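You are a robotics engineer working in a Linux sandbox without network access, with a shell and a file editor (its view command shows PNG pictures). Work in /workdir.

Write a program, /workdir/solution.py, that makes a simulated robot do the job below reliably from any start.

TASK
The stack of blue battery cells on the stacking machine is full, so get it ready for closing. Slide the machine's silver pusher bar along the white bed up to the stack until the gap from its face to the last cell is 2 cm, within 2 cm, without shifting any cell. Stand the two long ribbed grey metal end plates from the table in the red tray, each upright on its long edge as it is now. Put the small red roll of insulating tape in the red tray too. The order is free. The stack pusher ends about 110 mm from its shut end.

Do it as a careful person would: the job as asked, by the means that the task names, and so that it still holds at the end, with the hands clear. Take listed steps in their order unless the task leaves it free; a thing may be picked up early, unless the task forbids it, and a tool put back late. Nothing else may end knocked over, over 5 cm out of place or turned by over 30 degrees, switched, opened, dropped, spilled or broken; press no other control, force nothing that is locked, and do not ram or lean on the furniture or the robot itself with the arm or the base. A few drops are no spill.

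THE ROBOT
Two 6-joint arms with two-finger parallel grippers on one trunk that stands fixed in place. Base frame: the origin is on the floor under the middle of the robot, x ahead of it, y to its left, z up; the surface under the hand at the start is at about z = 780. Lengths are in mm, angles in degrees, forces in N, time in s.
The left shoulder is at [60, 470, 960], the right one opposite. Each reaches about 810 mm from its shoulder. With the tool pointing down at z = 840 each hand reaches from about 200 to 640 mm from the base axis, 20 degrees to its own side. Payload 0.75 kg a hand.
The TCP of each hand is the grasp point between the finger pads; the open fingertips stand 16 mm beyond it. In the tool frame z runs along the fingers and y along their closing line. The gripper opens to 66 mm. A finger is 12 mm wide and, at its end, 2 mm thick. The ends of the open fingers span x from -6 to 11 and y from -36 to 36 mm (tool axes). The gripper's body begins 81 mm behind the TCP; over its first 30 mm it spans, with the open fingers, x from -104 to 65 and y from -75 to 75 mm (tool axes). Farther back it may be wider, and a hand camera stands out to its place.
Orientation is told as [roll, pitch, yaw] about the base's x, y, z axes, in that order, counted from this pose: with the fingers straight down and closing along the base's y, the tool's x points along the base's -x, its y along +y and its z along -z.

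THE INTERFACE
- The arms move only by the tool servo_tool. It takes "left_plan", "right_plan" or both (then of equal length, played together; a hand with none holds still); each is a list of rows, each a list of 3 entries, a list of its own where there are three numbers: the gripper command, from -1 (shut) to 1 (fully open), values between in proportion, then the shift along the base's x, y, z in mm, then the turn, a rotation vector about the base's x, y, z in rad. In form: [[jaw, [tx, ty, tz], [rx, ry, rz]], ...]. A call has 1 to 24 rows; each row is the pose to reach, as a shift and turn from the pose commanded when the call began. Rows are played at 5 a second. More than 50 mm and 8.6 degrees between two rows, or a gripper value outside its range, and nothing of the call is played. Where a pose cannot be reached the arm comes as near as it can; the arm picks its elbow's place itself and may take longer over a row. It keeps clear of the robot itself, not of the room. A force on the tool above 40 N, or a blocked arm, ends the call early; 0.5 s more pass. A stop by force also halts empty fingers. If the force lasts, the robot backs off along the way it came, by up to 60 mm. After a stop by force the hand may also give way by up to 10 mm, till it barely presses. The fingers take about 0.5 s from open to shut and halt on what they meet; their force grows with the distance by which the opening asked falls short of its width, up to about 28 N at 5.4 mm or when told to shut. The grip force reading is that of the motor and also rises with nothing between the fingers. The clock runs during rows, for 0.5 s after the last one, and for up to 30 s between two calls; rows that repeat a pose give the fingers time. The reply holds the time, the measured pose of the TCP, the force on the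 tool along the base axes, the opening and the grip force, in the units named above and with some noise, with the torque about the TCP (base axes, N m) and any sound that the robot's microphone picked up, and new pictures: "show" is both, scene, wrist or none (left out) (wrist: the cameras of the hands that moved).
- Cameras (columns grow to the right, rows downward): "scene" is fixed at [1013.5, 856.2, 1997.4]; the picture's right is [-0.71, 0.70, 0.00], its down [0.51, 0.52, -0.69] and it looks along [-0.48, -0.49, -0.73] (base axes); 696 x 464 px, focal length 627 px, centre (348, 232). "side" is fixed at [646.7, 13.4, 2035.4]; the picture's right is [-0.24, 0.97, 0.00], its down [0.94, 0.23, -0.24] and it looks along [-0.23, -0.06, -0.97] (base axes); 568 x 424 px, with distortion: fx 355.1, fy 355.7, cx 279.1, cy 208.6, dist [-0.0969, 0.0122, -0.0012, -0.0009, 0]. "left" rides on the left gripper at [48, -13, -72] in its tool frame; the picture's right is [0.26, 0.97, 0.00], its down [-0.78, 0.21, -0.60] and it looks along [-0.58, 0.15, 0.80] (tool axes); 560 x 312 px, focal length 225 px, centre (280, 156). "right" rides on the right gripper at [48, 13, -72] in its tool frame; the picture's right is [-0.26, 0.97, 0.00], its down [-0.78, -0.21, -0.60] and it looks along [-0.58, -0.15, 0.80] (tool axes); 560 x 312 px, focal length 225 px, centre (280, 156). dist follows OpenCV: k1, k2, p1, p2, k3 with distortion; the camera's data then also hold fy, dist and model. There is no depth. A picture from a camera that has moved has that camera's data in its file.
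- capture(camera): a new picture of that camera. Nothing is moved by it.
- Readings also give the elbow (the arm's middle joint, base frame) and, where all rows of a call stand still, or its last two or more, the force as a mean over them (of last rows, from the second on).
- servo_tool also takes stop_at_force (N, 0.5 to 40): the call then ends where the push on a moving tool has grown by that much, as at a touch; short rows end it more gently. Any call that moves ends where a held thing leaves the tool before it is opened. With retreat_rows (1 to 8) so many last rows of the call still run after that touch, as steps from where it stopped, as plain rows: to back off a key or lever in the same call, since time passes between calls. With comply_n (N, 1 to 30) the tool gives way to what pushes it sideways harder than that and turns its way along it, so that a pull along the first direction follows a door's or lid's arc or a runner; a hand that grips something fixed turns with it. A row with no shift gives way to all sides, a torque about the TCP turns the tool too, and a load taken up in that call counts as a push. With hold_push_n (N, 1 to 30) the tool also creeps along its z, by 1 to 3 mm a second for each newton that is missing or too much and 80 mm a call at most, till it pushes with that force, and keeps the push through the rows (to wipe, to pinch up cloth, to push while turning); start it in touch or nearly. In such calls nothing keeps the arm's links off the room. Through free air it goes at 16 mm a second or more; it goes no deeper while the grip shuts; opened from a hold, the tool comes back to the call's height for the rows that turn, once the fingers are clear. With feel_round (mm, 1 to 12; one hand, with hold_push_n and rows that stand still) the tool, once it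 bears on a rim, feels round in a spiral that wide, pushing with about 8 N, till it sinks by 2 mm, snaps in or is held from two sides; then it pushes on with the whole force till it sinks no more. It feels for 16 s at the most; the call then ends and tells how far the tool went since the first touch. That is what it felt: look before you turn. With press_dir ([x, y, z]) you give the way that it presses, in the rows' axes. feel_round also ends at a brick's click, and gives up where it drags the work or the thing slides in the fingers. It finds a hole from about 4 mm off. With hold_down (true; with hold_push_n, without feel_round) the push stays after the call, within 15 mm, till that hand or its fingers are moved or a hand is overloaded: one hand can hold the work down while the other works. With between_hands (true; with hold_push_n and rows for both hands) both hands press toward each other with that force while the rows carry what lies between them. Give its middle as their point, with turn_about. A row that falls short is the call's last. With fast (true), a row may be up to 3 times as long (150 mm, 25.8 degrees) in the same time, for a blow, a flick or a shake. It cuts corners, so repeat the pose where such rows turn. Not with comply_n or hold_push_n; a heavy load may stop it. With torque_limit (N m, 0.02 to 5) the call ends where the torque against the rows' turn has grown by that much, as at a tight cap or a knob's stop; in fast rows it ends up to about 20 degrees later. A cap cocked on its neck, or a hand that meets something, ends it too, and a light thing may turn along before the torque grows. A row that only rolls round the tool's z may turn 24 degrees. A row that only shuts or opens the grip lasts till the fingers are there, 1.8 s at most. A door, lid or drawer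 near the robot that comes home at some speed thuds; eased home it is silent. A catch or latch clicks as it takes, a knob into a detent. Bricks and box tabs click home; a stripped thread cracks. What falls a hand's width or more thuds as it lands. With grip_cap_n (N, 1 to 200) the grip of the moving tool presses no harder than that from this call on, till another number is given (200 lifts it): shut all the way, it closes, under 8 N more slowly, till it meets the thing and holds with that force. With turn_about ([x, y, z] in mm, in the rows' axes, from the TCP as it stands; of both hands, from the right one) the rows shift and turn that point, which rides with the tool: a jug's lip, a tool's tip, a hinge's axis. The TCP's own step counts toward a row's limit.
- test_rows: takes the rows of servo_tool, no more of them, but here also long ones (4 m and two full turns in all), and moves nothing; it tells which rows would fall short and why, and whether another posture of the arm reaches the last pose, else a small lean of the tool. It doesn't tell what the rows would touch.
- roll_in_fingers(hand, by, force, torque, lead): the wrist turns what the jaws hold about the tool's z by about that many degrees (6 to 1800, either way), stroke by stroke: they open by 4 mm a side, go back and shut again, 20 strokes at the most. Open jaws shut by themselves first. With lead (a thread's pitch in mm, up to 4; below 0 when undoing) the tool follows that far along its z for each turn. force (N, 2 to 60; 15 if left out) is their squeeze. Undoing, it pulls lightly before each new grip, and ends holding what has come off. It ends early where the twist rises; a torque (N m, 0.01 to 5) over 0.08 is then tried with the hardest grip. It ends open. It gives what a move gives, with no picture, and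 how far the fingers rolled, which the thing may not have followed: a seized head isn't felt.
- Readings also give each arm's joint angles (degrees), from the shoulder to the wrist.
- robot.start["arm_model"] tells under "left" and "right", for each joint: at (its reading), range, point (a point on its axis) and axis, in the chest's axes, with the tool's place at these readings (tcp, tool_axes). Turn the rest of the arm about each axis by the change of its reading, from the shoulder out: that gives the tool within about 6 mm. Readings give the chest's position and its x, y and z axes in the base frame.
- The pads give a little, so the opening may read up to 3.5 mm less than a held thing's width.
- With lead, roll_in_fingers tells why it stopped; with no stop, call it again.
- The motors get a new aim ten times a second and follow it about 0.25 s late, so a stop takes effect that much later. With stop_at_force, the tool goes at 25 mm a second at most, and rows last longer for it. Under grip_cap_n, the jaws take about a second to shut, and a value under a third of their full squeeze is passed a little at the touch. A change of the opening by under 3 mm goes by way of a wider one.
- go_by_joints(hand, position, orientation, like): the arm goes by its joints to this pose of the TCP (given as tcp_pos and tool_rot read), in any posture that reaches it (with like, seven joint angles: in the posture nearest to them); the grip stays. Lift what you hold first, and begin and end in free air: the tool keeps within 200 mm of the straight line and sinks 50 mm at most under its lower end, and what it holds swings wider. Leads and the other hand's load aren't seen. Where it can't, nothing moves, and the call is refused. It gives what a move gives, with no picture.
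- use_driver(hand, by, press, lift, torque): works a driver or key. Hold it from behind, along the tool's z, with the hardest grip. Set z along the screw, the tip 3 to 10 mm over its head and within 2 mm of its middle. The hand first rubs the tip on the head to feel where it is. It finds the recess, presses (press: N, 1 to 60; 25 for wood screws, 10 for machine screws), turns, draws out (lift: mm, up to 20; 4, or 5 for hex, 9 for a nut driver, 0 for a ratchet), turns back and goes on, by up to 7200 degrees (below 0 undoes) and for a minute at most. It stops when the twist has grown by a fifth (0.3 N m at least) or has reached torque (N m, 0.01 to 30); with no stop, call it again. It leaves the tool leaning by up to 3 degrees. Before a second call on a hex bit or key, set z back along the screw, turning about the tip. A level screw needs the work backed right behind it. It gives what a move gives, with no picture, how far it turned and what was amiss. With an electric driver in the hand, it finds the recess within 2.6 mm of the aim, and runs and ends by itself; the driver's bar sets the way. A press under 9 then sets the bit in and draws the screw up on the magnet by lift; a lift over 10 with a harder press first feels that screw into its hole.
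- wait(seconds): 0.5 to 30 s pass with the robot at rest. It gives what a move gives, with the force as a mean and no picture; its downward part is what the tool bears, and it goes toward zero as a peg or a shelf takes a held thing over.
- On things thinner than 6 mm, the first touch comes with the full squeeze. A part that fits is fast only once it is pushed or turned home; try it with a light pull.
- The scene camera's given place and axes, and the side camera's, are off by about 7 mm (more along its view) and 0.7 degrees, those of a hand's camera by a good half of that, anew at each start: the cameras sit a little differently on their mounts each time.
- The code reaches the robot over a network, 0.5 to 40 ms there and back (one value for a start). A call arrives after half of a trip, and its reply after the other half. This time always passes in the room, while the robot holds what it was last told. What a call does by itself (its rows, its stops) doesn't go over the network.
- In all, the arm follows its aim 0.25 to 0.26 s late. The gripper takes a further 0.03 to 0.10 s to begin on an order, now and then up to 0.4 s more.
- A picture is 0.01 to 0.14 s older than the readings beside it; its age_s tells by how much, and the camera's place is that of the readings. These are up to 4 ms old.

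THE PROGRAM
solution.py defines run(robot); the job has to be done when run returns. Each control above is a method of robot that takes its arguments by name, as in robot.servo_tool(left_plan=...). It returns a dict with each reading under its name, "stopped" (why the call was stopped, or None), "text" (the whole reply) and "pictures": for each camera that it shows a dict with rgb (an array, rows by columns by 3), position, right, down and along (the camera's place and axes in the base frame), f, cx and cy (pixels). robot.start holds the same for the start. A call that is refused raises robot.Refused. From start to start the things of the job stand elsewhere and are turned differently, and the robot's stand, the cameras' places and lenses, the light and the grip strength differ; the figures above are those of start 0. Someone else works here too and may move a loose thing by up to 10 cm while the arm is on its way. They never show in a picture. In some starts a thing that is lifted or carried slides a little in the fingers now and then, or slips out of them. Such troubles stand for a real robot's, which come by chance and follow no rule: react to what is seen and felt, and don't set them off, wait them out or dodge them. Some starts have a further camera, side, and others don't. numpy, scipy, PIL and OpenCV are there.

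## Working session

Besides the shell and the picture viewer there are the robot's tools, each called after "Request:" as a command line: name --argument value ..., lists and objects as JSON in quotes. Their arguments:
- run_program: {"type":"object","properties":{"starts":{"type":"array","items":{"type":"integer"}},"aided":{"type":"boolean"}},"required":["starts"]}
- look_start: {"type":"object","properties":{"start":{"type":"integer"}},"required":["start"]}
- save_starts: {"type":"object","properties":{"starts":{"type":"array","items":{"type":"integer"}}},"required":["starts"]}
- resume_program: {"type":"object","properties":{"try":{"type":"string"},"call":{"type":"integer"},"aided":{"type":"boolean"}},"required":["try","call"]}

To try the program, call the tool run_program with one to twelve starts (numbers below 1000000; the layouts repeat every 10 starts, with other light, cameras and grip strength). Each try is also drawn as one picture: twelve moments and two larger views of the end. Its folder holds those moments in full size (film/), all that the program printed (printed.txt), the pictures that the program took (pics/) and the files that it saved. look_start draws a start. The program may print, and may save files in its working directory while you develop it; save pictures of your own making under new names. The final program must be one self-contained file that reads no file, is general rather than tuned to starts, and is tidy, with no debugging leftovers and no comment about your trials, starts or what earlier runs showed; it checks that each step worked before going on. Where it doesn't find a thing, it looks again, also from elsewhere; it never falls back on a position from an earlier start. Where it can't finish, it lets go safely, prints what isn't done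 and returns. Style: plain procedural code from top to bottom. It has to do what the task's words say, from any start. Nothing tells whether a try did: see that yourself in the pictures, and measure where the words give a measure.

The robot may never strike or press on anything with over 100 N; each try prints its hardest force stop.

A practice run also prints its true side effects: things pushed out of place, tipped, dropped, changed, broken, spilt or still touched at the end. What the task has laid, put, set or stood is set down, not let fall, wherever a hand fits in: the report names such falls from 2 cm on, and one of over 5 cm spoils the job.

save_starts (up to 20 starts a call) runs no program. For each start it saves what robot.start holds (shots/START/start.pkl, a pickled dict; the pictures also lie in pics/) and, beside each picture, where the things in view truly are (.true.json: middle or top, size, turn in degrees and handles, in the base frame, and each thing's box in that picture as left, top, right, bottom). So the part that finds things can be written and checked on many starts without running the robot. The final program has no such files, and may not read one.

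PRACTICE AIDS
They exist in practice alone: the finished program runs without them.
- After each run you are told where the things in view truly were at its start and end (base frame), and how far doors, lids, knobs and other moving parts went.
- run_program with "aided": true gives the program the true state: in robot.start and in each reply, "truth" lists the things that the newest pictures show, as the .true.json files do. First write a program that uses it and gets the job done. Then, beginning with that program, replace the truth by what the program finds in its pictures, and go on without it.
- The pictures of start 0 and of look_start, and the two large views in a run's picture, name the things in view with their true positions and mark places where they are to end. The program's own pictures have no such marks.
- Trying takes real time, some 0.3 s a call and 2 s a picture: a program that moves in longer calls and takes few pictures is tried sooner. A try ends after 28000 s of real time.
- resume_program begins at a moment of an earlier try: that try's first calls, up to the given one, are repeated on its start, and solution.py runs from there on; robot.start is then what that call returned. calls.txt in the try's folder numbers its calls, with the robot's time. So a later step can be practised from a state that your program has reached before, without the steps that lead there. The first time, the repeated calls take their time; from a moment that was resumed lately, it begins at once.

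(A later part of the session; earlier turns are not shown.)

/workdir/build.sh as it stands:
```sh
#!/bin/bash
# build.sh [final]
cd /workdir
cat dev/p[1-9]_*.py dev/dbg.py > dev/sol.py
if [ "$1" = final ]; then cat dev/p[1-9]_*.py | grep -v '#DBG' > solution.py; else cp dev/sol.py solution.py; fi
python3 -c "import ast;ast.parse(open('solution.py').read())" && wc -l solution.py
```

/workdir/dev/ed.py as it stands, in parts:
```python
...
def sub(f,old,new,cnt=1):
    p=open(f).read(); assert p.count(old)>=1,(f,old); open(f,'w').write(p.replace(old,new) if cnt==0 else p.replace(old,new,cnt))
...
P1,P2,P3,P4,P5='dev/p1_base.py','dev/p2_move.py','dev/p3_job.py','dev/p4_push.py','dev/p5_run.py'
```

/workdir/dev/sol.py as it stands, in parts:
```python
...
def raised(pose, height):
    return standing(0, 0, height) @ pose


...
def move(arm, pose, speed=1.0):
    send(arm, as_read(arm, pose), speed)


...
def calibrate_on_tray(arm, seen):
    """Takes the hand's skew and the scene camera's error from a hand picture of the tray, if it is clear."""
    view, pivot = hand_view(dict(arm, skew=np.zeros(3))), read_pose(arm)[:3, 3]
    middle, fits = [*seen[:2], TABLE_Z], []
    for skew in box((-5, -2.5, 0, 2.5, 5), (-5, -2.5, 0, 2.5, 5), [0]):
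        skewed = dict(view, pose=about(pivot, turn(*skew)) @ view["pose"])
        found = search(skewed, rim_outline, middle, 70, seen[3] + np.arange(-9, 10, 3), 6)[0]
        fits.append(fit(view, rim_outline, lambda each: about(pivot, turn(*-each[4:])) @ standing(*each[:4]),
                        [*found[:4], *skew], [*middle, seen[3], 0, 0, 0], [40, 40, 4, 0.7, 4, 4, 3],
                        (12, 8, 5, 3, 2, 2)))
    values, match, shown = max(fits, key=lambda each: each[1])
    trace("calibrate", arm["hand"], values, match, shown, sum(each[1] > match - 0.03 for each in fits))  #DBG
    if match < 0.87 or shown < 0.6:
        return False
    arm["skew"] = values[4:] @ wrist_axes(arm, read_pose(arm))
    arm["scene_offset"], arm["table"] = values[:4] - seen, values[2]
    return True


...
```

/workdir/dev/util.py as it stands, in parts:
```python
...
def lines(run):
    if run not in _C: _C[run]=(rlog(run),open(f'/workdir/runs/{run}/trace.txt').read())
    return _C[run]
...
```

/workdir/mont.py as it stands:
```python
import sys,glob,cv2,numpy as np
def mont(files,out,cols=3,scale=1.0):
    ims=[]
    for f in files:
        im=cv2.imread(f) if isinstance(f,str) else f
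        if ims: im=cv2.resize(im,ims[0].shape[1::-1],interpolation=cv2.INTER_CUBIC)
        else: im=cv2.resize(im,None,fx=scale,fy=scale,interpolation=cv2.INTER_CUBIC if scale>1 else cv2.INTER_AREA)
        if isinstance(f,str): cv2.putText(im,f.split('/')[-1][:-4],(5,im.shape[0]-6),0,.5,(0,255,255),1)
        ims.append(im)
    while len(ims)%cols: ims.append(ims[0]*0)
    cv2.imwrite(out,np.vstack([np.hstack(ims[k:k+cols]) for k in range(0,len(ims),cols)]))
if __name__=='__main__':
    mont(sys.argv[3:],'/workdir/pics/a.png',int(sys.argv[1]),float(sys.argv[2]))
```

```bash
cd /workdir && cat dev/p3_job.py dev/p4_push.py dev/p5_run.py
```

```text
# ---------------------------------------------------------------- room for the fingers

def finger_room(tool, opening, tray, plates=()):
    """How near the outer sides of the fingers come to the tray's walls and to the plates."""
    back = np.linspace(0, 80, 17)
    points = apply(tool, np.vstack([
        np.column_stack([2 + edge * (5 + 0.3 * back), side * (opening / 2 + 2 + 0.45 * back), 15 - back])
        for edge in (-1, 1) for side in (-1, 1)]))
    local = seen_from(tray, points)
    beside = abs((abs(local[:, :2]) - TRAY_HALF).max(1) + TRAY_WALL / 2) - TRAY_WALL / 2
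    room = np.maximum(beside, local[:, 2] - TRAY_HEIGHT).min()
    for plate in plates:
        local = seen_from(plate, points)
        beside = (abs(local[:, :2]) - PLATE_HALF).max(1)
        room = min(room, np.maximum(beside, local[:, 2] - PLATE_HEIGHT).min())
    return room


# ---------------------------------------------------------------- holding things

def check_hold(arm):
    """Looks at what the hand holds and notes how it now sits in the fingers. Gives its pose."""
    load, view = arm["load"], look(arm)
    if abs(reading(arm, "opening") - load["width"]) > 6:
        raise Trouble(f"the {load['name']} is not between the fingers")
    tool = true_pose(arm)

    def slid(values):
        return frame(values[:3], turn(*values[3:])) @ load["pose"]

    fits = []
    for x, z, swing in sorted(box((0, -7, 7), (0, 6, 12), (0, -6, 6, -12, 12)), key=np.linalg.norm):
        fits.append(fit(view, load["outline"], lambda values: tool @ slid(values), [x, 0, z, 0, swing, 0],
                        np.zeros(6), [8, 2, 8, 1.5, 8, 1.5], (10, 6, 3, 2)))
        if fits[-1][1] > 0.75:
            break
    values, match, _ = max(fits, key=lambda each: each[1])
    trace("hold", values, match, len(fits))  #DBG
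    if match > 0.45:
        load["pose"] = slid(values)
    trace("held at", apply(tool @ load["pose"], [0, 0, load["body"][:, 2].mean()]), heading((tool @ load["pose"])[:, 0]), tilt_of(tool @ load["pose"]))  #DBG
    return tool @ load["pose"]


def lowest_point(arm, tool):
    return apply(tool @ arm["load"]["pose"], arm["load"]["body"])[:, 2].min()


def with_load_at(arm, tool, z):
    """The tool pose, raised or lowered so that the lowest point of the load is at that height."""
    return raised(tool, z - lowest_point(arm, tool))


def pick_up(arm, thing, grip, load):
    """Lowers the fingers round a thing, shuts them and lifts it a little."""
    if creep(arm, grip) > 6:
        raise Trouble(f"the fingers met something on the way down to the {load['name']}")
    arm["load"] = dict(load, pose=np.linalg.inv(true_pose(arm)) @ thing, home=grip)
    set_jaws(arm, 0, grip_cap_n=200)
    check_hold(arm)
    creep(arm, raised(grip, 15))
    check_hold(arm)


def let_go(arm, opening):
    set_jaws(arm, opening)
    arm["load"] = None
    creep(arm, raised(true_pose(arm), 45), 15)


def put_back(arm):
    """After a failed step: sets what is still held down where it was taken from."""
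    if arm["load"] is not None and reading(arm, "opening") > 2:
        home = arm["load"]["home"]
        if apart(home, true_pose(arm)) > 20:
            for pose in (true_pose(arm), home):
                move(arm, with_load_at(arm, pose, arm["table"] + PLATE_HEIGHT + 26), 0.4)
        creep(arm, with_load_at(arm, home, arm["table"] - 2), 10)
        let_go(arm, min(FULL_OPENING, reading(arm, "opening") + 12))
    arm["load"] = None


# ---------------------------------------------------------------- the tape

def seek_tape(arm, tray):
    """Looks for the tape where the scene camera suggests, then all over the table."""
    view, spots = scene_view(arm["robot"]), []
    for outline in (whole_tape_outline, tape_outline):
        found = search(view, outline, [400, 0, TABLE_Z], (250, 600), [0], 2)[0]
        trace("scene tape", found)  #DBG
        if found[4] > 0.6:
            spots.append(found[:3])
    for spot in (*spots, *box((330, 480), (-150, -320, -490), [TABLE_Z])):
        view = look_at(arm, spot, 210, bearing(arm, spot))
        tape = view and find_tape(arm, view, tray, spot, 220)
        if tape is not None:
            return tape
    raise Trouble("the tape is not found")


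def tape_grip(arm, tape, side, lean, tray, plates=()):
    """The best way to pinch the roll's wall with the finger of that side in the hole, and its merit."""
    best, ahead = (-np.inf, None), bearing(arm, tape[:3, 3])
    for swing in range(-90, 91, 15):
        grip = tool_at(tape[:3, 3] + [0, 0, 21], 0, -lean, ahead + swing) @ standing(-2, -23.5 * side, 0)
        if reachable(arm, grip, 10) and reachable(arm, raised(grip, 75), 10):
            merit = min(finger_room(grip, 34, tray, plates), 20) - abs(swing) / 30 - lean / 5
            best = max(best, (merit, grip), key=lambda each: each[0])
    return best


def tape_place(arm, side, lean, tray):
    """The best tool pose to set the tape down by the tray's far wall, and its merit."""
    spots = [tray @ standing(along, TAPE_LANE, TRAY_WALL) for along in (-100, -50, 0, 50, 100)]
    spots.sort(key=lambda spot: np.linalg.norm(spot[:3, 3] - arm["shoulder"]))
    return max((tape_grip(arm, spot, side, lean, tray) for spot in spots), key=lambda each: each[0])


def stow_tape(arm, world):
    """One try at putting the tape in the tray. Tells whether it was there already."""
    tray, view = survey_tray(arm, world)
    tape = find_tape(arm, view, tray, tray[:3, 3], 170)
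    if tape is None or not in_tray(tray, tape[:3, 3]):
        tape = seek_tape(arm, tray)
    if in_tray(tray, tape[:3, 3]) and seen_from(tray, tape[:3, 3])[1] < TAPE_LANE + 14:
        return True
    ways = {(side, lean): tape_grip(arm, tape, side, lean, tray)[0] + tape_place(arm, side, lean, tray)[0]
            for side in (1, -1) for lean in (0, 10, 20, 30)}
    side, lean = max(ways, key=ways.get)
    trace("tape way", side, lean, ways[side, lean])  #DBG
    if ways[side, lean] == -np.inf:
        raise Trouble("the tape or the tray is out of reach")
    grip = tape_grip(arm, tape, side, lean, tray)[1]
    move(arm, raised(grip, 90))
    arm["opening"] = 34
    move(arm, raised(grip, 55), 0.4)
    close_up = find_tape(arm, look(arm), tray, tape[:3, 3], 16)
    if close_up is None:
        raise Trouble("the tape has moved")
    grip = standing(*(close_up - tape)[:3, 3]) @ grip
    pick_up(arm, close_up, grip, {"name": "tape", "outline": tape_outline, "body": TAPE_BODY, "width": 14})

    carry_z = arm["table"] + TRAY_HEIGHT + 18
    creep(arm, with_load_at(arm, grip, carry_z), 30)
    for _ in range(3):
        place = tape_place(arm, side, lean, tray)[1]
        if place is None:
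            raise Trouble("the tray is out of reach")
        move(arm, with_load_at(arm, place, carry_z + 6), 0.5)
        before, tray = tray, tray_pose(arm, world)
        if np.allclose(before, tray):
            break
    check_hold(arm)
    creep(arm, with_load_at(arm, place, tray[2, 3] + TRAY_WALL + 15), 20)
    check_hold(arm)
    if creep(arm, with_load_at(arm, place, tray[2, 3] + TRAY_WALL - 1), 8) > 12:
        raise Trouble("the tape does not come down to the tray's floor")
    let_go(arm, 30)
    return False


# ---------------------------------------------------------------- the end plates

def seek_plates(arm, tray, count):
    """Looks over the table, from one place after another, for upright plates outside the tray."""
    plates = []
    for x, y, yaw in ((340, 410, -90), (400, 420, 0), (440, 400, -70), (380, 560, 0), (400, 260, -30)):
        view = look_at(arm, np.array([x, y, TABLE_Z + PLATE_HEIGHT]), 250, yaw)
        for plate in find_plates(arm, view, [x, y], 190) if view else []:
            if not in_tray(tray, plate[:3, 3]) and all(apart(plate, other) > 24 for other in plates):
                plates.append(plate)
        if len(plates) >= count:
            break
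    if not plates:
        raise Trouble("no upright end plate is found on the table")
    return plates


def plates_in_tray(arm, view, tray):
    yaws = heading(tray[:, 0]) + np.append(np.arange(-30, 31, 2), np.arange(150, 211, 2))
    plates = find_plates(arm, view, tray[:3, 3], 100, yaws, TRAY_WALL)
    return [plate for plate in plates if in_tray(tray, plate[:3, 3])]


def free_lane(taken):
    """Where across the tray the next plate has room, with the fingers beside it."""
    lanes = np.arange(-68, 69)
    room = np.minimum(abs(lanes[:, None] - taken).min(1), LANE_WIDTH)
    if room.max() < LANE_WIDTH - 10:
        raise Trouble("there is no room for an end plate in the tray")
    return lanes[(100 * room - abs(lanes - FIRST_PLATE_LANE)).argmax()]


def plate_grip(end, lean):
    """The tool's pose in the frame of a plate that it grips across the middle."""
    return tool_at([0, 0, PLATE_HEIGHT - 24], 0, lean, end) @ standing(-2, 0, -8)


def plan_plate(arm, plate, slot):
    """Chooses a grip that the arm can bring from the plate to its slot with little turning."""
    ways = {}
    for end, lean, flip in itertools.product((0, 180), (0, -10, 10, -20, 20, -30, 30), (0, 180)):
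        pick, place = plate @ plate_grip(end, lean), slot @ standing(0, 0, 0, flip) @ plate_grip(end, lean)
        if all(reachable(arm, raised(pose, up), 12) for pose in (pick, place) for up in (0, 100)):
            first, last = (tool_angles(arm, pose)[2] for pose in (pick, place))
            ways[end, lean] = min(ways.get((end, lean), np.inf),
                                  abs(last - first) + 4 * abs(lean) + abs(first + 45) / 2 + abs(last + 45) / 2)
    if not ways:
        raise Trouble("an end plate or the tray is out of reach")
    trace("plate way", min(ways, key=ways.get))  #DBG
    return plate_grip(*min(ways, key=ways.get))


def over_slot(arm, slot, z):
    """The tool pose that holds the plate upright over its slot, with its foot at that height."""
    poses = [with_load_at(arm, slot @ standing(0, 0, 0, flip) @ np.linalg.inv(arm["load"]["pose"]), z)
             for flip in (0, 180)]
    poses = [pose for pose in poses if reachable(arm, pose)]
    if not poses:
        raise Trouble("the tray is out of reach")
    now = tool_angles(arm, true_pose(arm))[2]
    return min(poses, key=lambda pose: abs(tool_angles(arm, pose)[2] - now) + abs(tool_angles(arm, pose)[2] + 45) / 2)


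def lower_into_slot(arm, world, slot):
    """Stands the held plate in the tray. If an end catches on the rim, it lifts and tries further along."""
    for _ in range(5):
        tray = tray_pose(arm, world)
        move(arm, over_slot(arm, tray @ slot, tray[2, 3] + PLATE_HEIGHT + 26), 0.5)
        check_hold(arm)
        if not np.allclose(tray, tray_pose(arm, world)):
            continue
        for height in (TRAY_HEIGHT + 14, TRAY_HEIGHT - 18, TRAY_WALL - 2):
            creep(arm, over_slot(arm, tray @ slot, tray[2, 3] + height), 10)
            lean = -np.degrees(check_hold(arm)[:3, 2] @ tray[:3, 0])
            trace("lean", lean, lowest_point(arm, true_pose(arm)) - tray[2, 3] - height, seen_from(tray, (true_pose(arm) @ arm["load"]["pose"])[:3, 3]))  #DBG
            caught = abs(lean) > 3.5 and height < TRAY_HEIGHT
            if caught or lowest_point(arm, true_pose(arm)) > tray[2, 3] + height + 12:
                break
        else:
            return
        creep(arm, with_load_at(arm, true_pose(arm), tray[2, 3] + PLATE_HEIGHT + 10), 15)
        slot[0, 3] = np.clip(slot[0, 3] - 8 * np.sign(lean), -16, 16)
    raise Trouble("the end plate does not come down to the tray's floor")


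def stow_plate(arm, world):
    """One try at standing one more plate in the tray. Tells whether both were there already."""
    tray, view = survey_tray(arm, world)
    stowed, tape = plates_in_tray(arm, view, tray), find_tape(arm, view, tray, tray[:3, 3], 170)
    trace("stowed", *[seen_from(tray, each[:3, 3]) for each in stowed])  #DBG
    if len(stowed) == 2:
        return True
    taken = [seen_from(tray, plate[:3, 3])[1] for plate in stowed]
    taken.append(TAPE_LANE if tape is None else seen_from(tray, tape[:3, 3])[1])
    slot = standing(0, free_lane(taken), TRAY_WALL)
    plates = seek_plates(arm, tray, 2 - len(stowed))
    plate = max(plates, key=lambda each: each[0, 3])
    grip = plan_plate(arm, plate, tray @ slot)
    travel(arm, raised(plate @ grip, 100))
    arm["opening"] = 42
    move(arm, raised(plate @ grip, 55), 0.4)
    close_up = find_plates(arm, look(arm), plate[:3, 3], 14, heading(plate[:, 0]) + np.arange(-6, 7))
    if not close_up:
        raise Trouble("the end plate has moved")
    plate = close_up[0]
    pick_up(arm, plate, plate @ grip, {"name": "end plate", "outline": plate_outline, "body": PLATE_BODY, "width": 26})

    lifted = with_load_at(arm, plate @ grip, arm["table"] + PLATE_HEIGHT + 18)
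    creep(arm, lifted, 25)
    clear_of_machine = standing(min(0, 370 - plate[0, 3]), 0, 8) @ lifted
    if reachable(arm, clear_of_machine):
        move(arm, clear_of_machine, 0.5)
    check_hold(arm)
    lower_into_slot(arm, world, slot)
    let_go(arm, 42)
    return False


# ---------------------------------------------------------------- the pusher

def find_gap(arm, view):
    """The stack's pose and its gap to the pusher, if both show in a hand picture, else None."""
    eye, pivot = view["pose"][:3, 3], true_pose(arm)[:3, 3]
    ahead = np.array([950, eye[1], arm["table"] + BED_HEIGHT])
    shift, score = sweep(view, stack_outline, standing(*ahead),
                         box(range(-60, 61, 20), range(-240, 91, 3), range(-42, 43, 3)))
    start = np.append(ahead + shift, np.zeros(4))
    values, match, shown = fit(
        view, stack_outline, lambda each: about(pivot, turn(*-each[4:])) @ standing(*each[:4]),
        start, [*start[:2], ahead[2], 0, 0, 0, 0], [40, 40, 2, 0.5, 1.5, 1.5, 1.5], (4, 3, 2, 2))
    trace("stack", shift, score, values, match, shown)  #DBG
    if score < 0.45 or match < 0.72:
        return None
    stack = standing(*values[:4])
    as_seen = about(pivot, turn(*-values[4:])) @ stack
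    shift, score = sweep(view, pusher_outline, as_seen, box([0], range(0, 300, 2), range(-12, 13, 2)))
    shift, match, shown = fit(view, pusher_outline, lambda each: as_seen @ standing(*each),
                              shift, shift, [3, 10, 5], (3, 2))
    trace("pusher", shift, score, match, shown)  #DBG
    return (stack, shift[1]) if score > 0.72 and match > 0.45 and shown > 0.95 else None


def measure_gap(arm, world):
    """Looks into the machine, from one place along it after another, till the gap shows."""
    for y in (*world["gap_at"], 180, 240, 120, 300, 60, 360):
        poses = [tool_at([x, y, TABLE_Z + 315], 0, -20, -15) for x in range(540, 300, -20)]
        travel(arm, next((pose for pose in poses if reachable(arm, pose, 25)), poses[-1]))
        found = find_gap(arm, look(arm))
        if found is not None:
            return found
    raise Trouble("the gap between the pusher and the stack is not in view")


def swung(arm, pose, way):
    """The pose turned about the shoulder so far that it moves that way along y."""
    x, y, _ = pose[:3, 3] - arm["shoulder"]
    angle = np.arcsin((y + way) / np.hypot(x, y)) - np.arctan2(y, x)
    return about(arm["shoulder"], turn(0, 0, np.degrees(angle))) @ pose


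def push(arm, way):
    """Pushes along y by swinging the arm, which keeps the friction of its other joints out of it.

    The finger has to slide along the fin for that. Where it sticks, the arm stretches instead.
    """
    goal, sense = read_pose(arm)[1, 3] + way, np.sign(way)
    for _ in range(30):
        rest, ahead = (goal - read_pose(arm)[1, 3]) * sense, lead(arm) * sense
        if rest < 2:
            return
        if ahead[1] < 50:
            send(arm, swung(arm, arm["aim"], sense * np.clip(rest / 2, 3, 12)), 0.2)
        elif ahead[0] > 0:
            send(arm, standing(-5 * sense, 0, 0) @ arm["aim"], 0.2)
        else:
            break
    raise Trouble("the pusher does not slide")


def close_pusher(arm, world):
    """One stroke at sliding the pusher by its fin. Tells whether the gap was right already."""
    if arm["table"] is None:
        survey_tray(arm, world)
    stack, gap = measure_gap(arm, world)
    way = max(WANTED_GAP - gap, -LONGEST_STROKE)
    if abs(way) < 9:
        return True
    end = standing(*apply(stack, PUSHER_FIN + [0, gap + way, 0]))
    start = tool_at(swung(arm, end, -way)[:3, 3], 0, -45, heading(stack[:, 0]))
    move(arm, standing(-15, 0, 70) @ start)
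    if creep(arm, start, 20) > 8:
        raise Trouble("the fingers met something on the way down to the pusher")
    try:
        thickness = set_jaws(arm, 0, grip_cap_n=10)
        if not 2 < thickness < 10:
            raise Trouble("the pusher's fin is not between the fingers")
        set_jaws(arm, thickness + 2 * FIN_PLAY, grip_cap_n=200)
        world["gap_at"] = [stack[1, 3] + 15 + (gap + way) / 2]
        push(arm, way + FIN_PLAY * np.sign(way))
    finally:
        play(arm, swung(arm, arm["aim"], -lead(arm)[1]), 0.2)
        set_jaws(arm, min(FULL_OPENING, reading(arm, "opening") + 4))
        play(arm, standing(-15, 0, 80) @ arm["aim"], 0.3)
    return False


# ---------------------------------------------------------------- the job

def attempt(action, arm, *more):
    """Gives the action's result and None, or None and what went wrong."""
    try:
        return action(arm, *more), None
    except (Trouble, arm["robot"].Refused) as error:
        trace("TROUBLE", action.__name__, str(error))  #DBG
        return None, str(error)


def run(robot):
    left, right = new_arm(robot, "left"), new_arm(robot, "right")
    world = {"scene_tray": None, "plate_side": None, "gap_at": []}
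    calibrate_mount(left)
    calibrate_mount(right)
    for name, step, arm, tries in (("putting the tape in the tray", stow_tape, right, 7),
                                   ("standing the end plates in the tray", stow_plate, left, 9),
                                   ("sliding the pusher up to the stack", close_pusher, left, 9)):
        for _ in range(tries):
            done, trouble = attempt(step, arm, world)
            if done:
                break
            attempt(put_back, arm)
        else:
            print(f"Not done: {name} ({trouble or 'it could not be confirmed'}).")
        attempt(park, arm)
```

```bash
cd /workdir && cat dev/dbg.py dev/util.py dev/ed.py dev/brief.py; ls runs/010_start28 runs/010_start28/film; sed -n 135,175p runs/010_start28/calls.txt | cut -c1-260
```

```text
# ---- development wrapper
import pickle as _pk, traceback as _tb
np.set_printoptions(precision=1, suppress=True, linewidth=200)
_LOG, _TXT = [], []
def _f(a):
    if isinstance(a, (float, np.floating)): return '%.2f' % a
    if isinstance(a, np.ndarray): return '[' + ' '.join(('%.2f' if abs(x) < 1 else '%.1f') % x for x in a.ravel()) + ']'
    return str(a)
def trace(*a): _TXT.append('   # ' + ' '.join(map(_f, a)))
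def dbg_fit(view, found, matches, shown): dbg_fit.last = (view, found, matches, shown)
class _Robot:
    def __init__(s, r): s.r = r; s.start = r.start; s.Refused = r.Refused; s.keep('start', {}, r.start)
    def keep(s, name, k, r):
        q = dict(r); q['pictures'] = {c: dict(p, rgb=cv2.imencode('.png', p['rgb'])[1]) for c, p in (r.get('pictures') or {}).items()}
        _LOG.append((name, k, q))
    def __getattr__(s, name):
        def call(**k):
            r = getattr(s.r, name)(**k); s.keep(name, k, r)
            h = 'left' if 'left_plan' in k else 'right' if 'right_plan' in k else None
            t = f'{len(_LOG)-1} '
            if h:
                p = np.array(r[h + '_tcp_pos'])
                t += f"{h[0]} t{r['clock']:.0f} d{_f(np.array(k[h+'_plan'][-1][1]).round())} p{_f(p)} r{_f(np.array(r[h+'_tool_rot']))} F{np.round(r[h+'_wrist_force']).astype(int)} o{r[h+'_opening']}".replace('.00', '').replace('.0 ', ' ')
                if r.get('pictures'):
                    t += ' PIC'
                    tt = [u for u in r.get('truth', []) if u['name'] in ('ribbed end plate', 'insulating tape')]
                    if tt:
                        u = min(tt, key=lambda u: np.linalg.norm(p - u['centre'])); t += f" TRUE {u['name'][-5:]} {u['centre']} {u['yaw']} {u['tilt']}"
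                    t += ''.join(f" PUSH {u['now']}" for u in r.get('truth', []) if u['name'] == 'stack pusher' and p[0] > 390 and p[2] > 950)
                t += ' '.join(' !' + l for l in r['text'].split('\n') if not l.startswith(('left_', 'right_', 'chest', 'clock', 'left joints', 'right joints', 'stops so far')))
            else: t += name + ' ' + str(k)
            _TXT.append(t)
            return r
        return call
_run = run
def run(robot):
    try: _run(_Robot(robot))
    except Exception: _TXT.append(_tb.format_exc()); print(_TXT[-1][-600:])
    finally:
        _pk.dump(_LOG, open('log.pkl', 'wb')); open('trace.txt', 'w').write('\n'.join(_TXT) + '\n')
import sys; sys.path[:0]=['/workdir','/workdir/dev']
from common import rlog
from mont import mont
import sol, numpy as np, cv2, re, glob
from sol import *
def arr(s): return np.array([float(x) for x in s.split()])
_C={}
_A={}
def armat(run,i,hand='left'):
    L,T=lines(run)
    c=[k for k in before(T,'calibrate '+hand,hand[0])+(before(T,'tray [') if hand=='left' else []) if k<=i]
    key=(run,hand,max(c))
    if key not in _A:
        a=fresh(L,hand); seen=arr(re.findall(r'scene tray \[(.*?)\]',T)[0])
        for k in sorted(c)[::-1]:
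            a['reply']=L[k]
            if a['mount'] is None: calibrate_mount(a)
            if calibrate_on_tray(a,seen): break
        _A[key]=a; sol._TXT.clear()
    return dict(_A[key],reply=L[i])
def zoom(v,box,s):
    x0,y0,x1,y1=box
    im=cv2.resize(v['rgb'][y0:y1,x0:x1,::-1],None,fx=s,fy=s,interpolation=cv2.INTER_CUBIC)
    return im, (lambda P: ((project(v,np.array(P,float))+0.5-[x0,y0])*s))
def seg(im,f,edges,col=(0,255,255)):
    for a,b in f(edges): cv2.line(im,tuple(a.round().astype(int).tolist()),tuple(b.round().astype(int).tolist()),col,1)
def truth_of(r,name): return [u for u in r.get('truth',[]) if u['name']==name]
def lines(run):
    if run not in _C: _C[run]=(rlog(run),open(f'/workdir/runs/{run}/trace.txt').read())
    return _C[run]
def before(T,tag,hand='l'):
    out=[];last=None
    for l in T.split('\n'):
        m=re.match(r'(\d+) %s .*PIC'%hand,l)
        if m: last=int(m.group(1))
        if l.startswith('   # '+tag): out.append(last)
    return out
def fresh(L,hand='left'):
    class R: start=L[0]
    a=new_arm(R,hand); calibrate_mount(a); return a
import os; os.chdir('/workdir')
def sub(f,old,new,cnt=1):
    p=open(f).read(); assert p.count(old)>=1,(f,old); open(f,'w').write(p.replace(old,new) if cnt==0 else p.replace(old,new,cnt))
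def between(f,a,b,new):
    p=open(f).read(); i=p.index(a); j=p.index(b,i) if b else len(p); open(f,'w').write(p[:i]+new+p[j:])
P1,P2,P3,P4,P5='dev/p1_base.py','dev/p2_move.py','dev/p3_job.py','dev/p4_push.py','dev/p5_run.py'
import sys,glob,re
for g in sys.argv[1:]:
  for run in sorted(glob.glob('/workdir/runs/'+g)):
    T=open(run+'/trace.txt').read().split('\n'); o=[]; n=0
    for l in T:
        m=re.match(r'(\d+) ',l)
        if m: n=m.group(1)
        if 'TROUBLE' in l: o.append(f'\n   {n}:'+l.split('TROUBLE')[1][:110])
        if ' !' in l: o.append(f'\n   {n}:!'+l.split(' !',1)[1][:120])
        if '# lean' in l: o.append('L'+'/'.join(l.split()[2:4]))
        if '# stowed' in l: o.append(l.strip(' #'))
        if '# pusher' in l: o.append('gap'+l.split()[3])
        if 'PUSH' in l: o.append('T'+l.split('PUSH')[1].split()[0])
        if '# calibrate' in l and float(l.split()[-3])<0.93: o.append(l.strip(' #'))
    print(run.split('/')[-1],*o)
runs/010_start28:
calls.txt
film
film.png
log.pkl
pics
printed.txt
solution.py
trace.txt

runs/010_start28/film:
00_0s.png
01_32s.png
02_72s.png
03_125s.png
04_179s.png
05_208s.png
06_259s.png
07_286s.png
08_313s.png
09_334s.png
10_391s.png
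11_446s.png
135 129.5 s servo_tool
136 132.2 s servo_tool
137 133.3 s servo_tool
138 134.1 s servo_tool
139 135.1 s servo_tool
140 136.0 s servo_tool
141 136.9 s servo_tool
142 137.8 s servo_tool
143 138.7 s servo_tool
144 139.6 s servo_tool
145 140.6 s servo_tool
146 141.3 s servo_tool
147 142.2 s servo_tool
148 143.3 s servo_tool
149 144.0 s servo_tool
150 144.8 s servo_tool
151 145.5 s servo_tool
152 146.8 s servo_tool
153 148.1 s servo_tool
154 148.8 s servo_tool
155 148.8 s capture
156 149.1 s capture
157 149.9 s servo_tool
158 152.2 s servo_tool
159 153.0 s servo_tool
160 153.0 s capture
161 154.0 s capture
162 157.1 s servo_tool
163 157.9 s servo_tool
164 163.0 s servo_tool
165 163.7 s servo_tool
166 167.8 s servo_tool
167 168.5 s servo_tool
168 172.8 s servo_tool
169 173.5 s servo_tool
170 176.5 s servo_tool
171 177.2 s servo_tool
172 178.5 s capture
173 178.7 s capture
174 180.4 s servo_tool
175 181.2 s servo_tool
```

```bash
cd /workdir && grep -n -E '^(13[3-9]|14[0-9]|15[0-9]|16[0-9]|17[0-2]) ' runs/010_start28/trace.txt | cut -d: -f2- | cut -c1-220; cd dev; cat > t22.py <<'E'
from util import *
L,T=lines('010_start28')
ims=[]
for i in (145,149,154,159,163,165,167,169):
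    p=L[i]['pictures']
    if 'left' in p: ims.append(np.ascontiguousarray(p['left']['rgb'][...,::-1])); print(i)
mont(ims,'/workdir/pics/a.png',2,1.5)
E
python3 t22.py
```

```text
133 capture {'camera': 'scene'}
134 l t129 d[-2 380 37.0] p[303.5 465.2 1089.1] r[-0.70 22.6 -91.5] F[12 -5  7] o65.8
135 l t130 d[0 0 0] p[303.3 466.4 1088.8] r[-0.70 22.6 -91.4] F[12 -4  7] o65.8 PIC TRUE plate [274.0, 424.0, 816.0] 8.0 0
136 l t132 d[-25 -42 -157.0] p[274.8 425.8 940.9] r[0.70 2.8 -84.0] F[ 5 -2  4] o65.8
137 l t133 d[0 0 -45.0] p[275.8 424.8 897.5] r[1.3 2.2 -83.6] F[ 0 -1  8] o41.6
138 l t134 d[0 0 0] p[275.6 424.4 896.5] r[1.2 2.2 -83.6] F[ 0 -2  8] o41.6 PIC TRUE plate [274.0, 424.0, 816.0] 8.0 0
139 l t135 d[1 -0 -10.0] p[276.8 425.2 887.4] r[1.4 2.1 -86.0] F[ 1 -2  7] o41.6
140 l t136 d[-0 -1 -11.0] p[276.6 425.4 876.3] r[1.3 2.1 -86.0] F[2 1 8] o41.6
141 l t137 d[-0 -1 -10.0] p[276.3 424.3 865.2] r[1.4 2.1 -86.0] F[2 0 8] o41.6
142 l t138 d[0 -0 -10.0] p[276.9 423.6 855.7] r[1.3 2.1 -86.1] F[1 1 8] o41.6
143 l t139 d[-1 0 -10.0] p[276.1 423.9 845.5] r[1.4 2.1 -86.2] F[ 2 -3  8] o41.6
144 l t140 d[0 0 -10.0] p[276.1 423.8 835.3] r[1.4 2.2 -86.1] F[2 0 9] o41.6
145 l t141 d[0 0 0] p[275.9 423.9 835.0] r[1.3 2.2 -86.1] F[-2 -1 11] o25.9
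146 l t141 d[0 0 0] p[275.9 423.9 834.9] r[1.3 2.2 -86.1] F[-1  0 11] o25.9 PIC TRUE plate [275.0, 424.0, 816.0] 8.0 0
147 l t142 d[0 0 8.0] p[270.5 425.5 835.3] r[-0.20 2.7 -86.2] F[  2  -1 -13] o25.9
148 l t143 d[6 -1 15.0] p[273.5 426.1 846.1] r[-1.2 3.1 -86.3] F[  0  -2 -17] o25.7
149 l t144 d[3 -2 4.0] p[276.1 425.4 849.8] r[-1.1 3.1 -86.3] F[  1   1 -18] o25.7
150 l t145 d[0 -1 0] p[276.6 423.7 850.5] r[-1.1 3.1 -86.3] F[  1   1 -17] o25.7
151 l t146 d[0 0 0] p[276.9 423.6 850.7] r[-1 3.1 -86.3] F[  0   0 -16] o25.7 PIC TRUE plate [275.0, 423.0, 832.0] 8.0 2
152 l t147 d[-1 0 24.0] p[276.2 422.5 873.7] r[-1.2 3.2 -86.1] F[  1   2 -17] o25.7
153 l t148 d[0 2 25.0] p[278.8 423.3 900.3] r[-0.70 3 -86.2] F[  1  -2 -12] o0.0
154 l t149 d[-2 1 23.0] p[280.6 422.6 903.3] r[-0.20 2.7 -86.2] F[ 1 -1  6] o0.0 !stopped in row 1 (left hand): the held thing left the tool; the commanded pose is now the measured one
155 capture {'camera': 'scene'}
156 capture {'camera': 'scene'}
157 l t150 d[-0 -0 19.0] p[276.1 424.2 913.0] r[-2 3.4 -86.3] F[  0  -1 -11] o0.0
158 l t152 d[24 -334 132.0] p[305.8 90.6 1050.0] r[3.6 15.2 -54.0] F[-13  20  -9] o65.9
159 l t153 d[0 0 0] p[306.5 89 1050.6] r[3.5 15.1 -53.8] F[-14  24 -12] o65.9 PIC TRUE plate [383.0, 74.0, 820.0] -63.0 0
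160 capture {'camera': 'scene'}
161 capture {'camera': 'scene'}
162 l t157 d[-2 380 37.0] p[305.9 465.6 1086.0] r[-0.30 23.4 -91.6] F[12 -6  7] o65.9
163 l t158 d[0 0 0] p[305.8 467 1085.9] r[-0.30 23.4 -91.6] F[12 -6  8] o65.9 PIC TRUE plate [319.0, 424.0, 793.0] -171.0 90
164 l t163 d[38 -87 -0] p[337.8 383.3 1088.1] r[3.6 19.5 -1.3] F[-14   5  -7] o65.9
165 l t164 d[0 0 0] p[338.1 383 1088.1] r[3.5 19.5 -1.2] F[-14   4  -6] o65.9 PIC TRUE plate [319.0, 424.0, 793.0] -171.0 90
166 l t168 d[44 60 0] p[387.8 439.6 1081.0] r[0.30 23.6 -71.6] F[16 -6  7] o65.9
167 l t168 d[0 0 0] p[387.9 439.7 1080.8] r[0.30 23.6 -71.7] F[17 -7  6] o65.9 PIC TRUE plate [319.0, 424.0, 793.0] -171.0 90
168 l t173 d[-64 80 0] p[327.1 521.7 1082.6] r[3.3 21.7 -1.6] F[18  2  5] o65.9
169 l t174 d[0 0 0] p[326.7 522.1 1082.6] r[3 21.7 -1.5] F[16  2  3] o65.9 PIC TRUE plate [319.0, 424.0, 793.0] -171.0 90
170 l t176 d[9 -265 0] p[329.1 259.5 1086.4] r[3.3 20 -30.9] F[-13  11  -9] o65.9
171 l t177 d[0 0 0] p[329.4 258.5 1086.3] r[3.3 20 -31.0] F[-13  12 -10] o65.9 PIC TRUE plate [383.0, 74.0, 820.0] -63.0 0
172 capture {'camera': 'scene'}
159
163
165
167
169
```

View /workdir/pics/a.png

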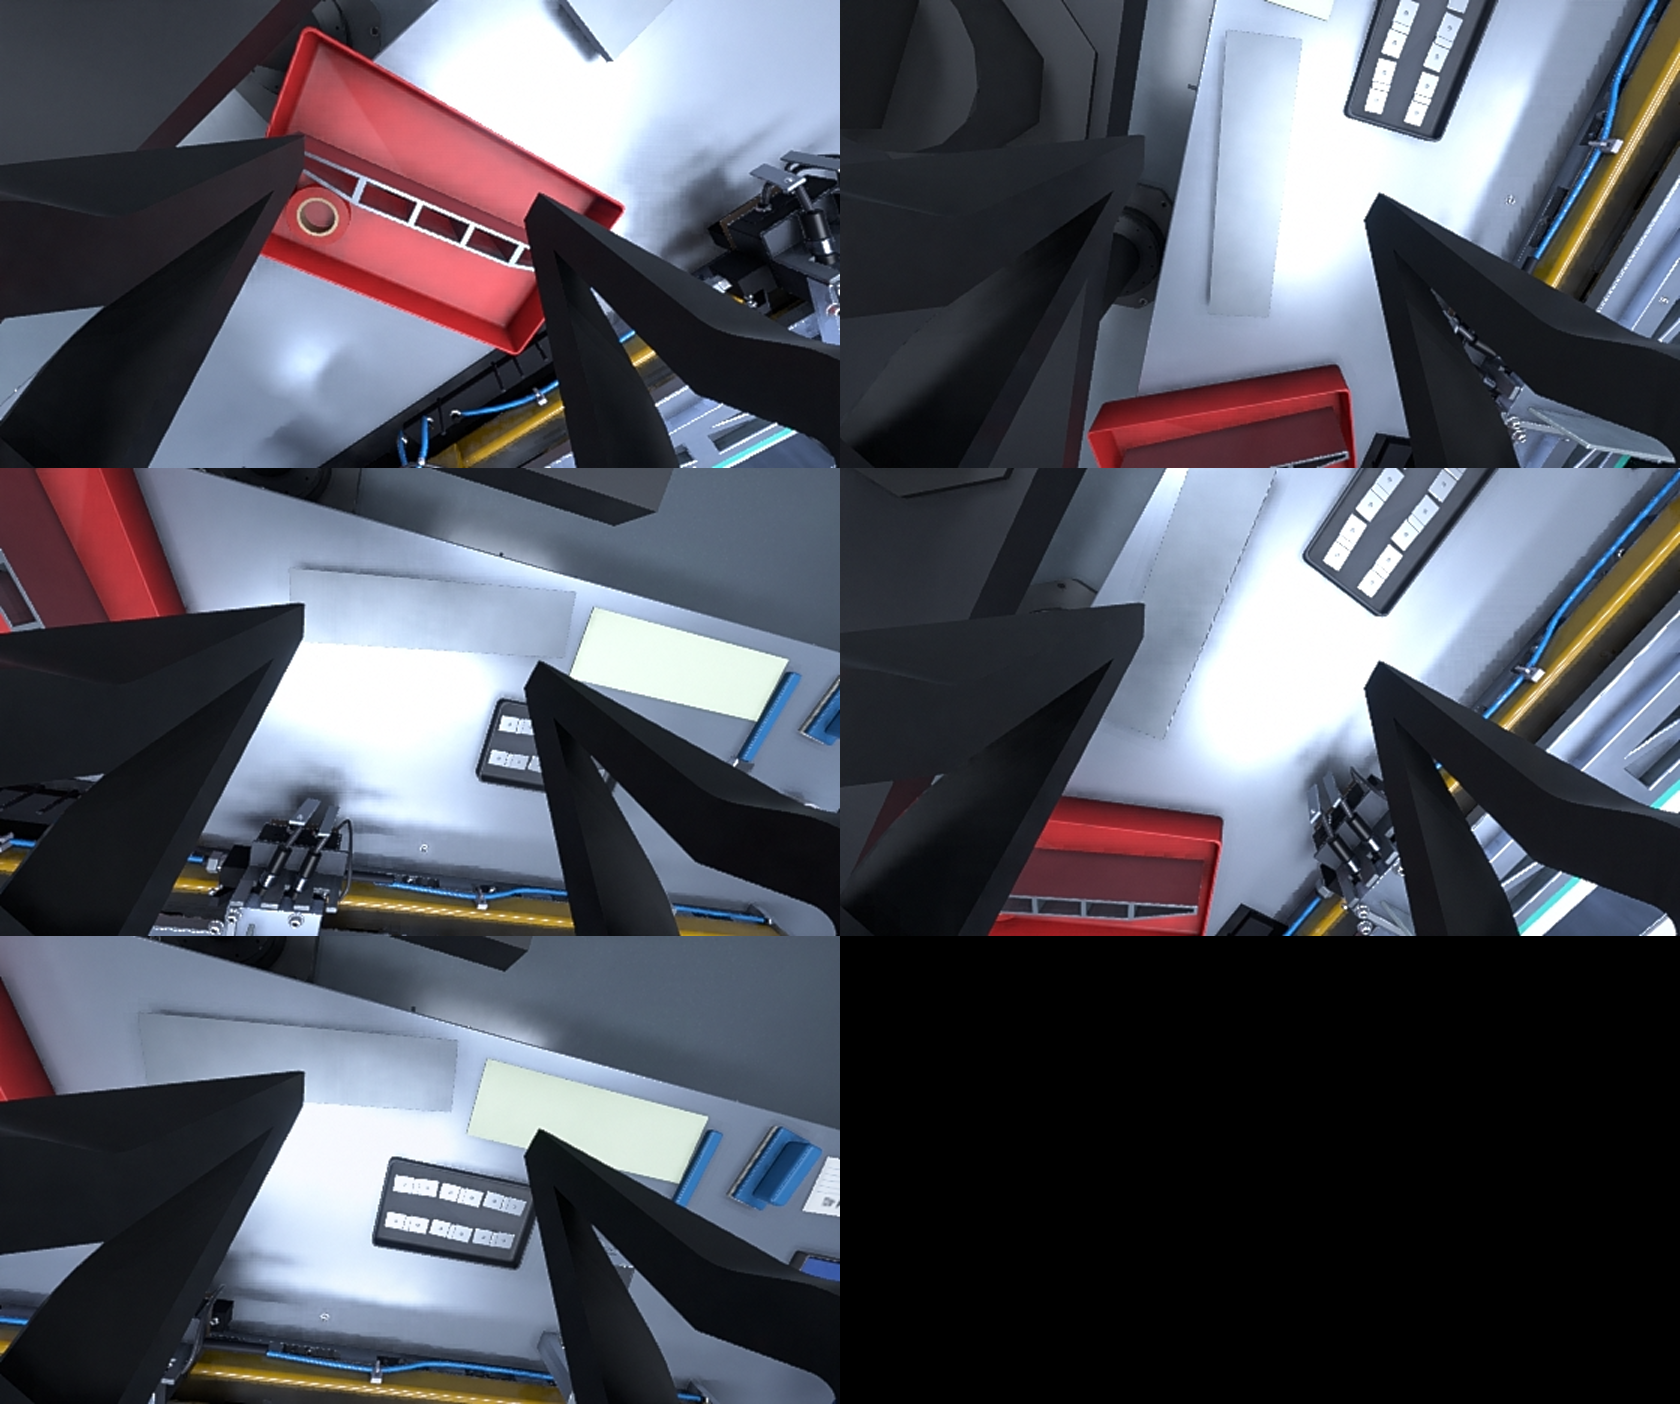

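```bash
cd /workdir/dev && python3 - <<'E'
from ed import *
sub(P2,"if match < 0.87 or shown < 0.6:","if match < 0.84 or shown < 0.6:")
sub(P3,'''    arm["opening"] = 42
    move(arm, raised(plate @ grip, 55), 0.4)''','''    arm["opening"] = 40
    move(arm, raised(plate @ grip, 55), 0.4)''')
E
cd .. && ./build.sh
```

```text
1028 solution.py
```

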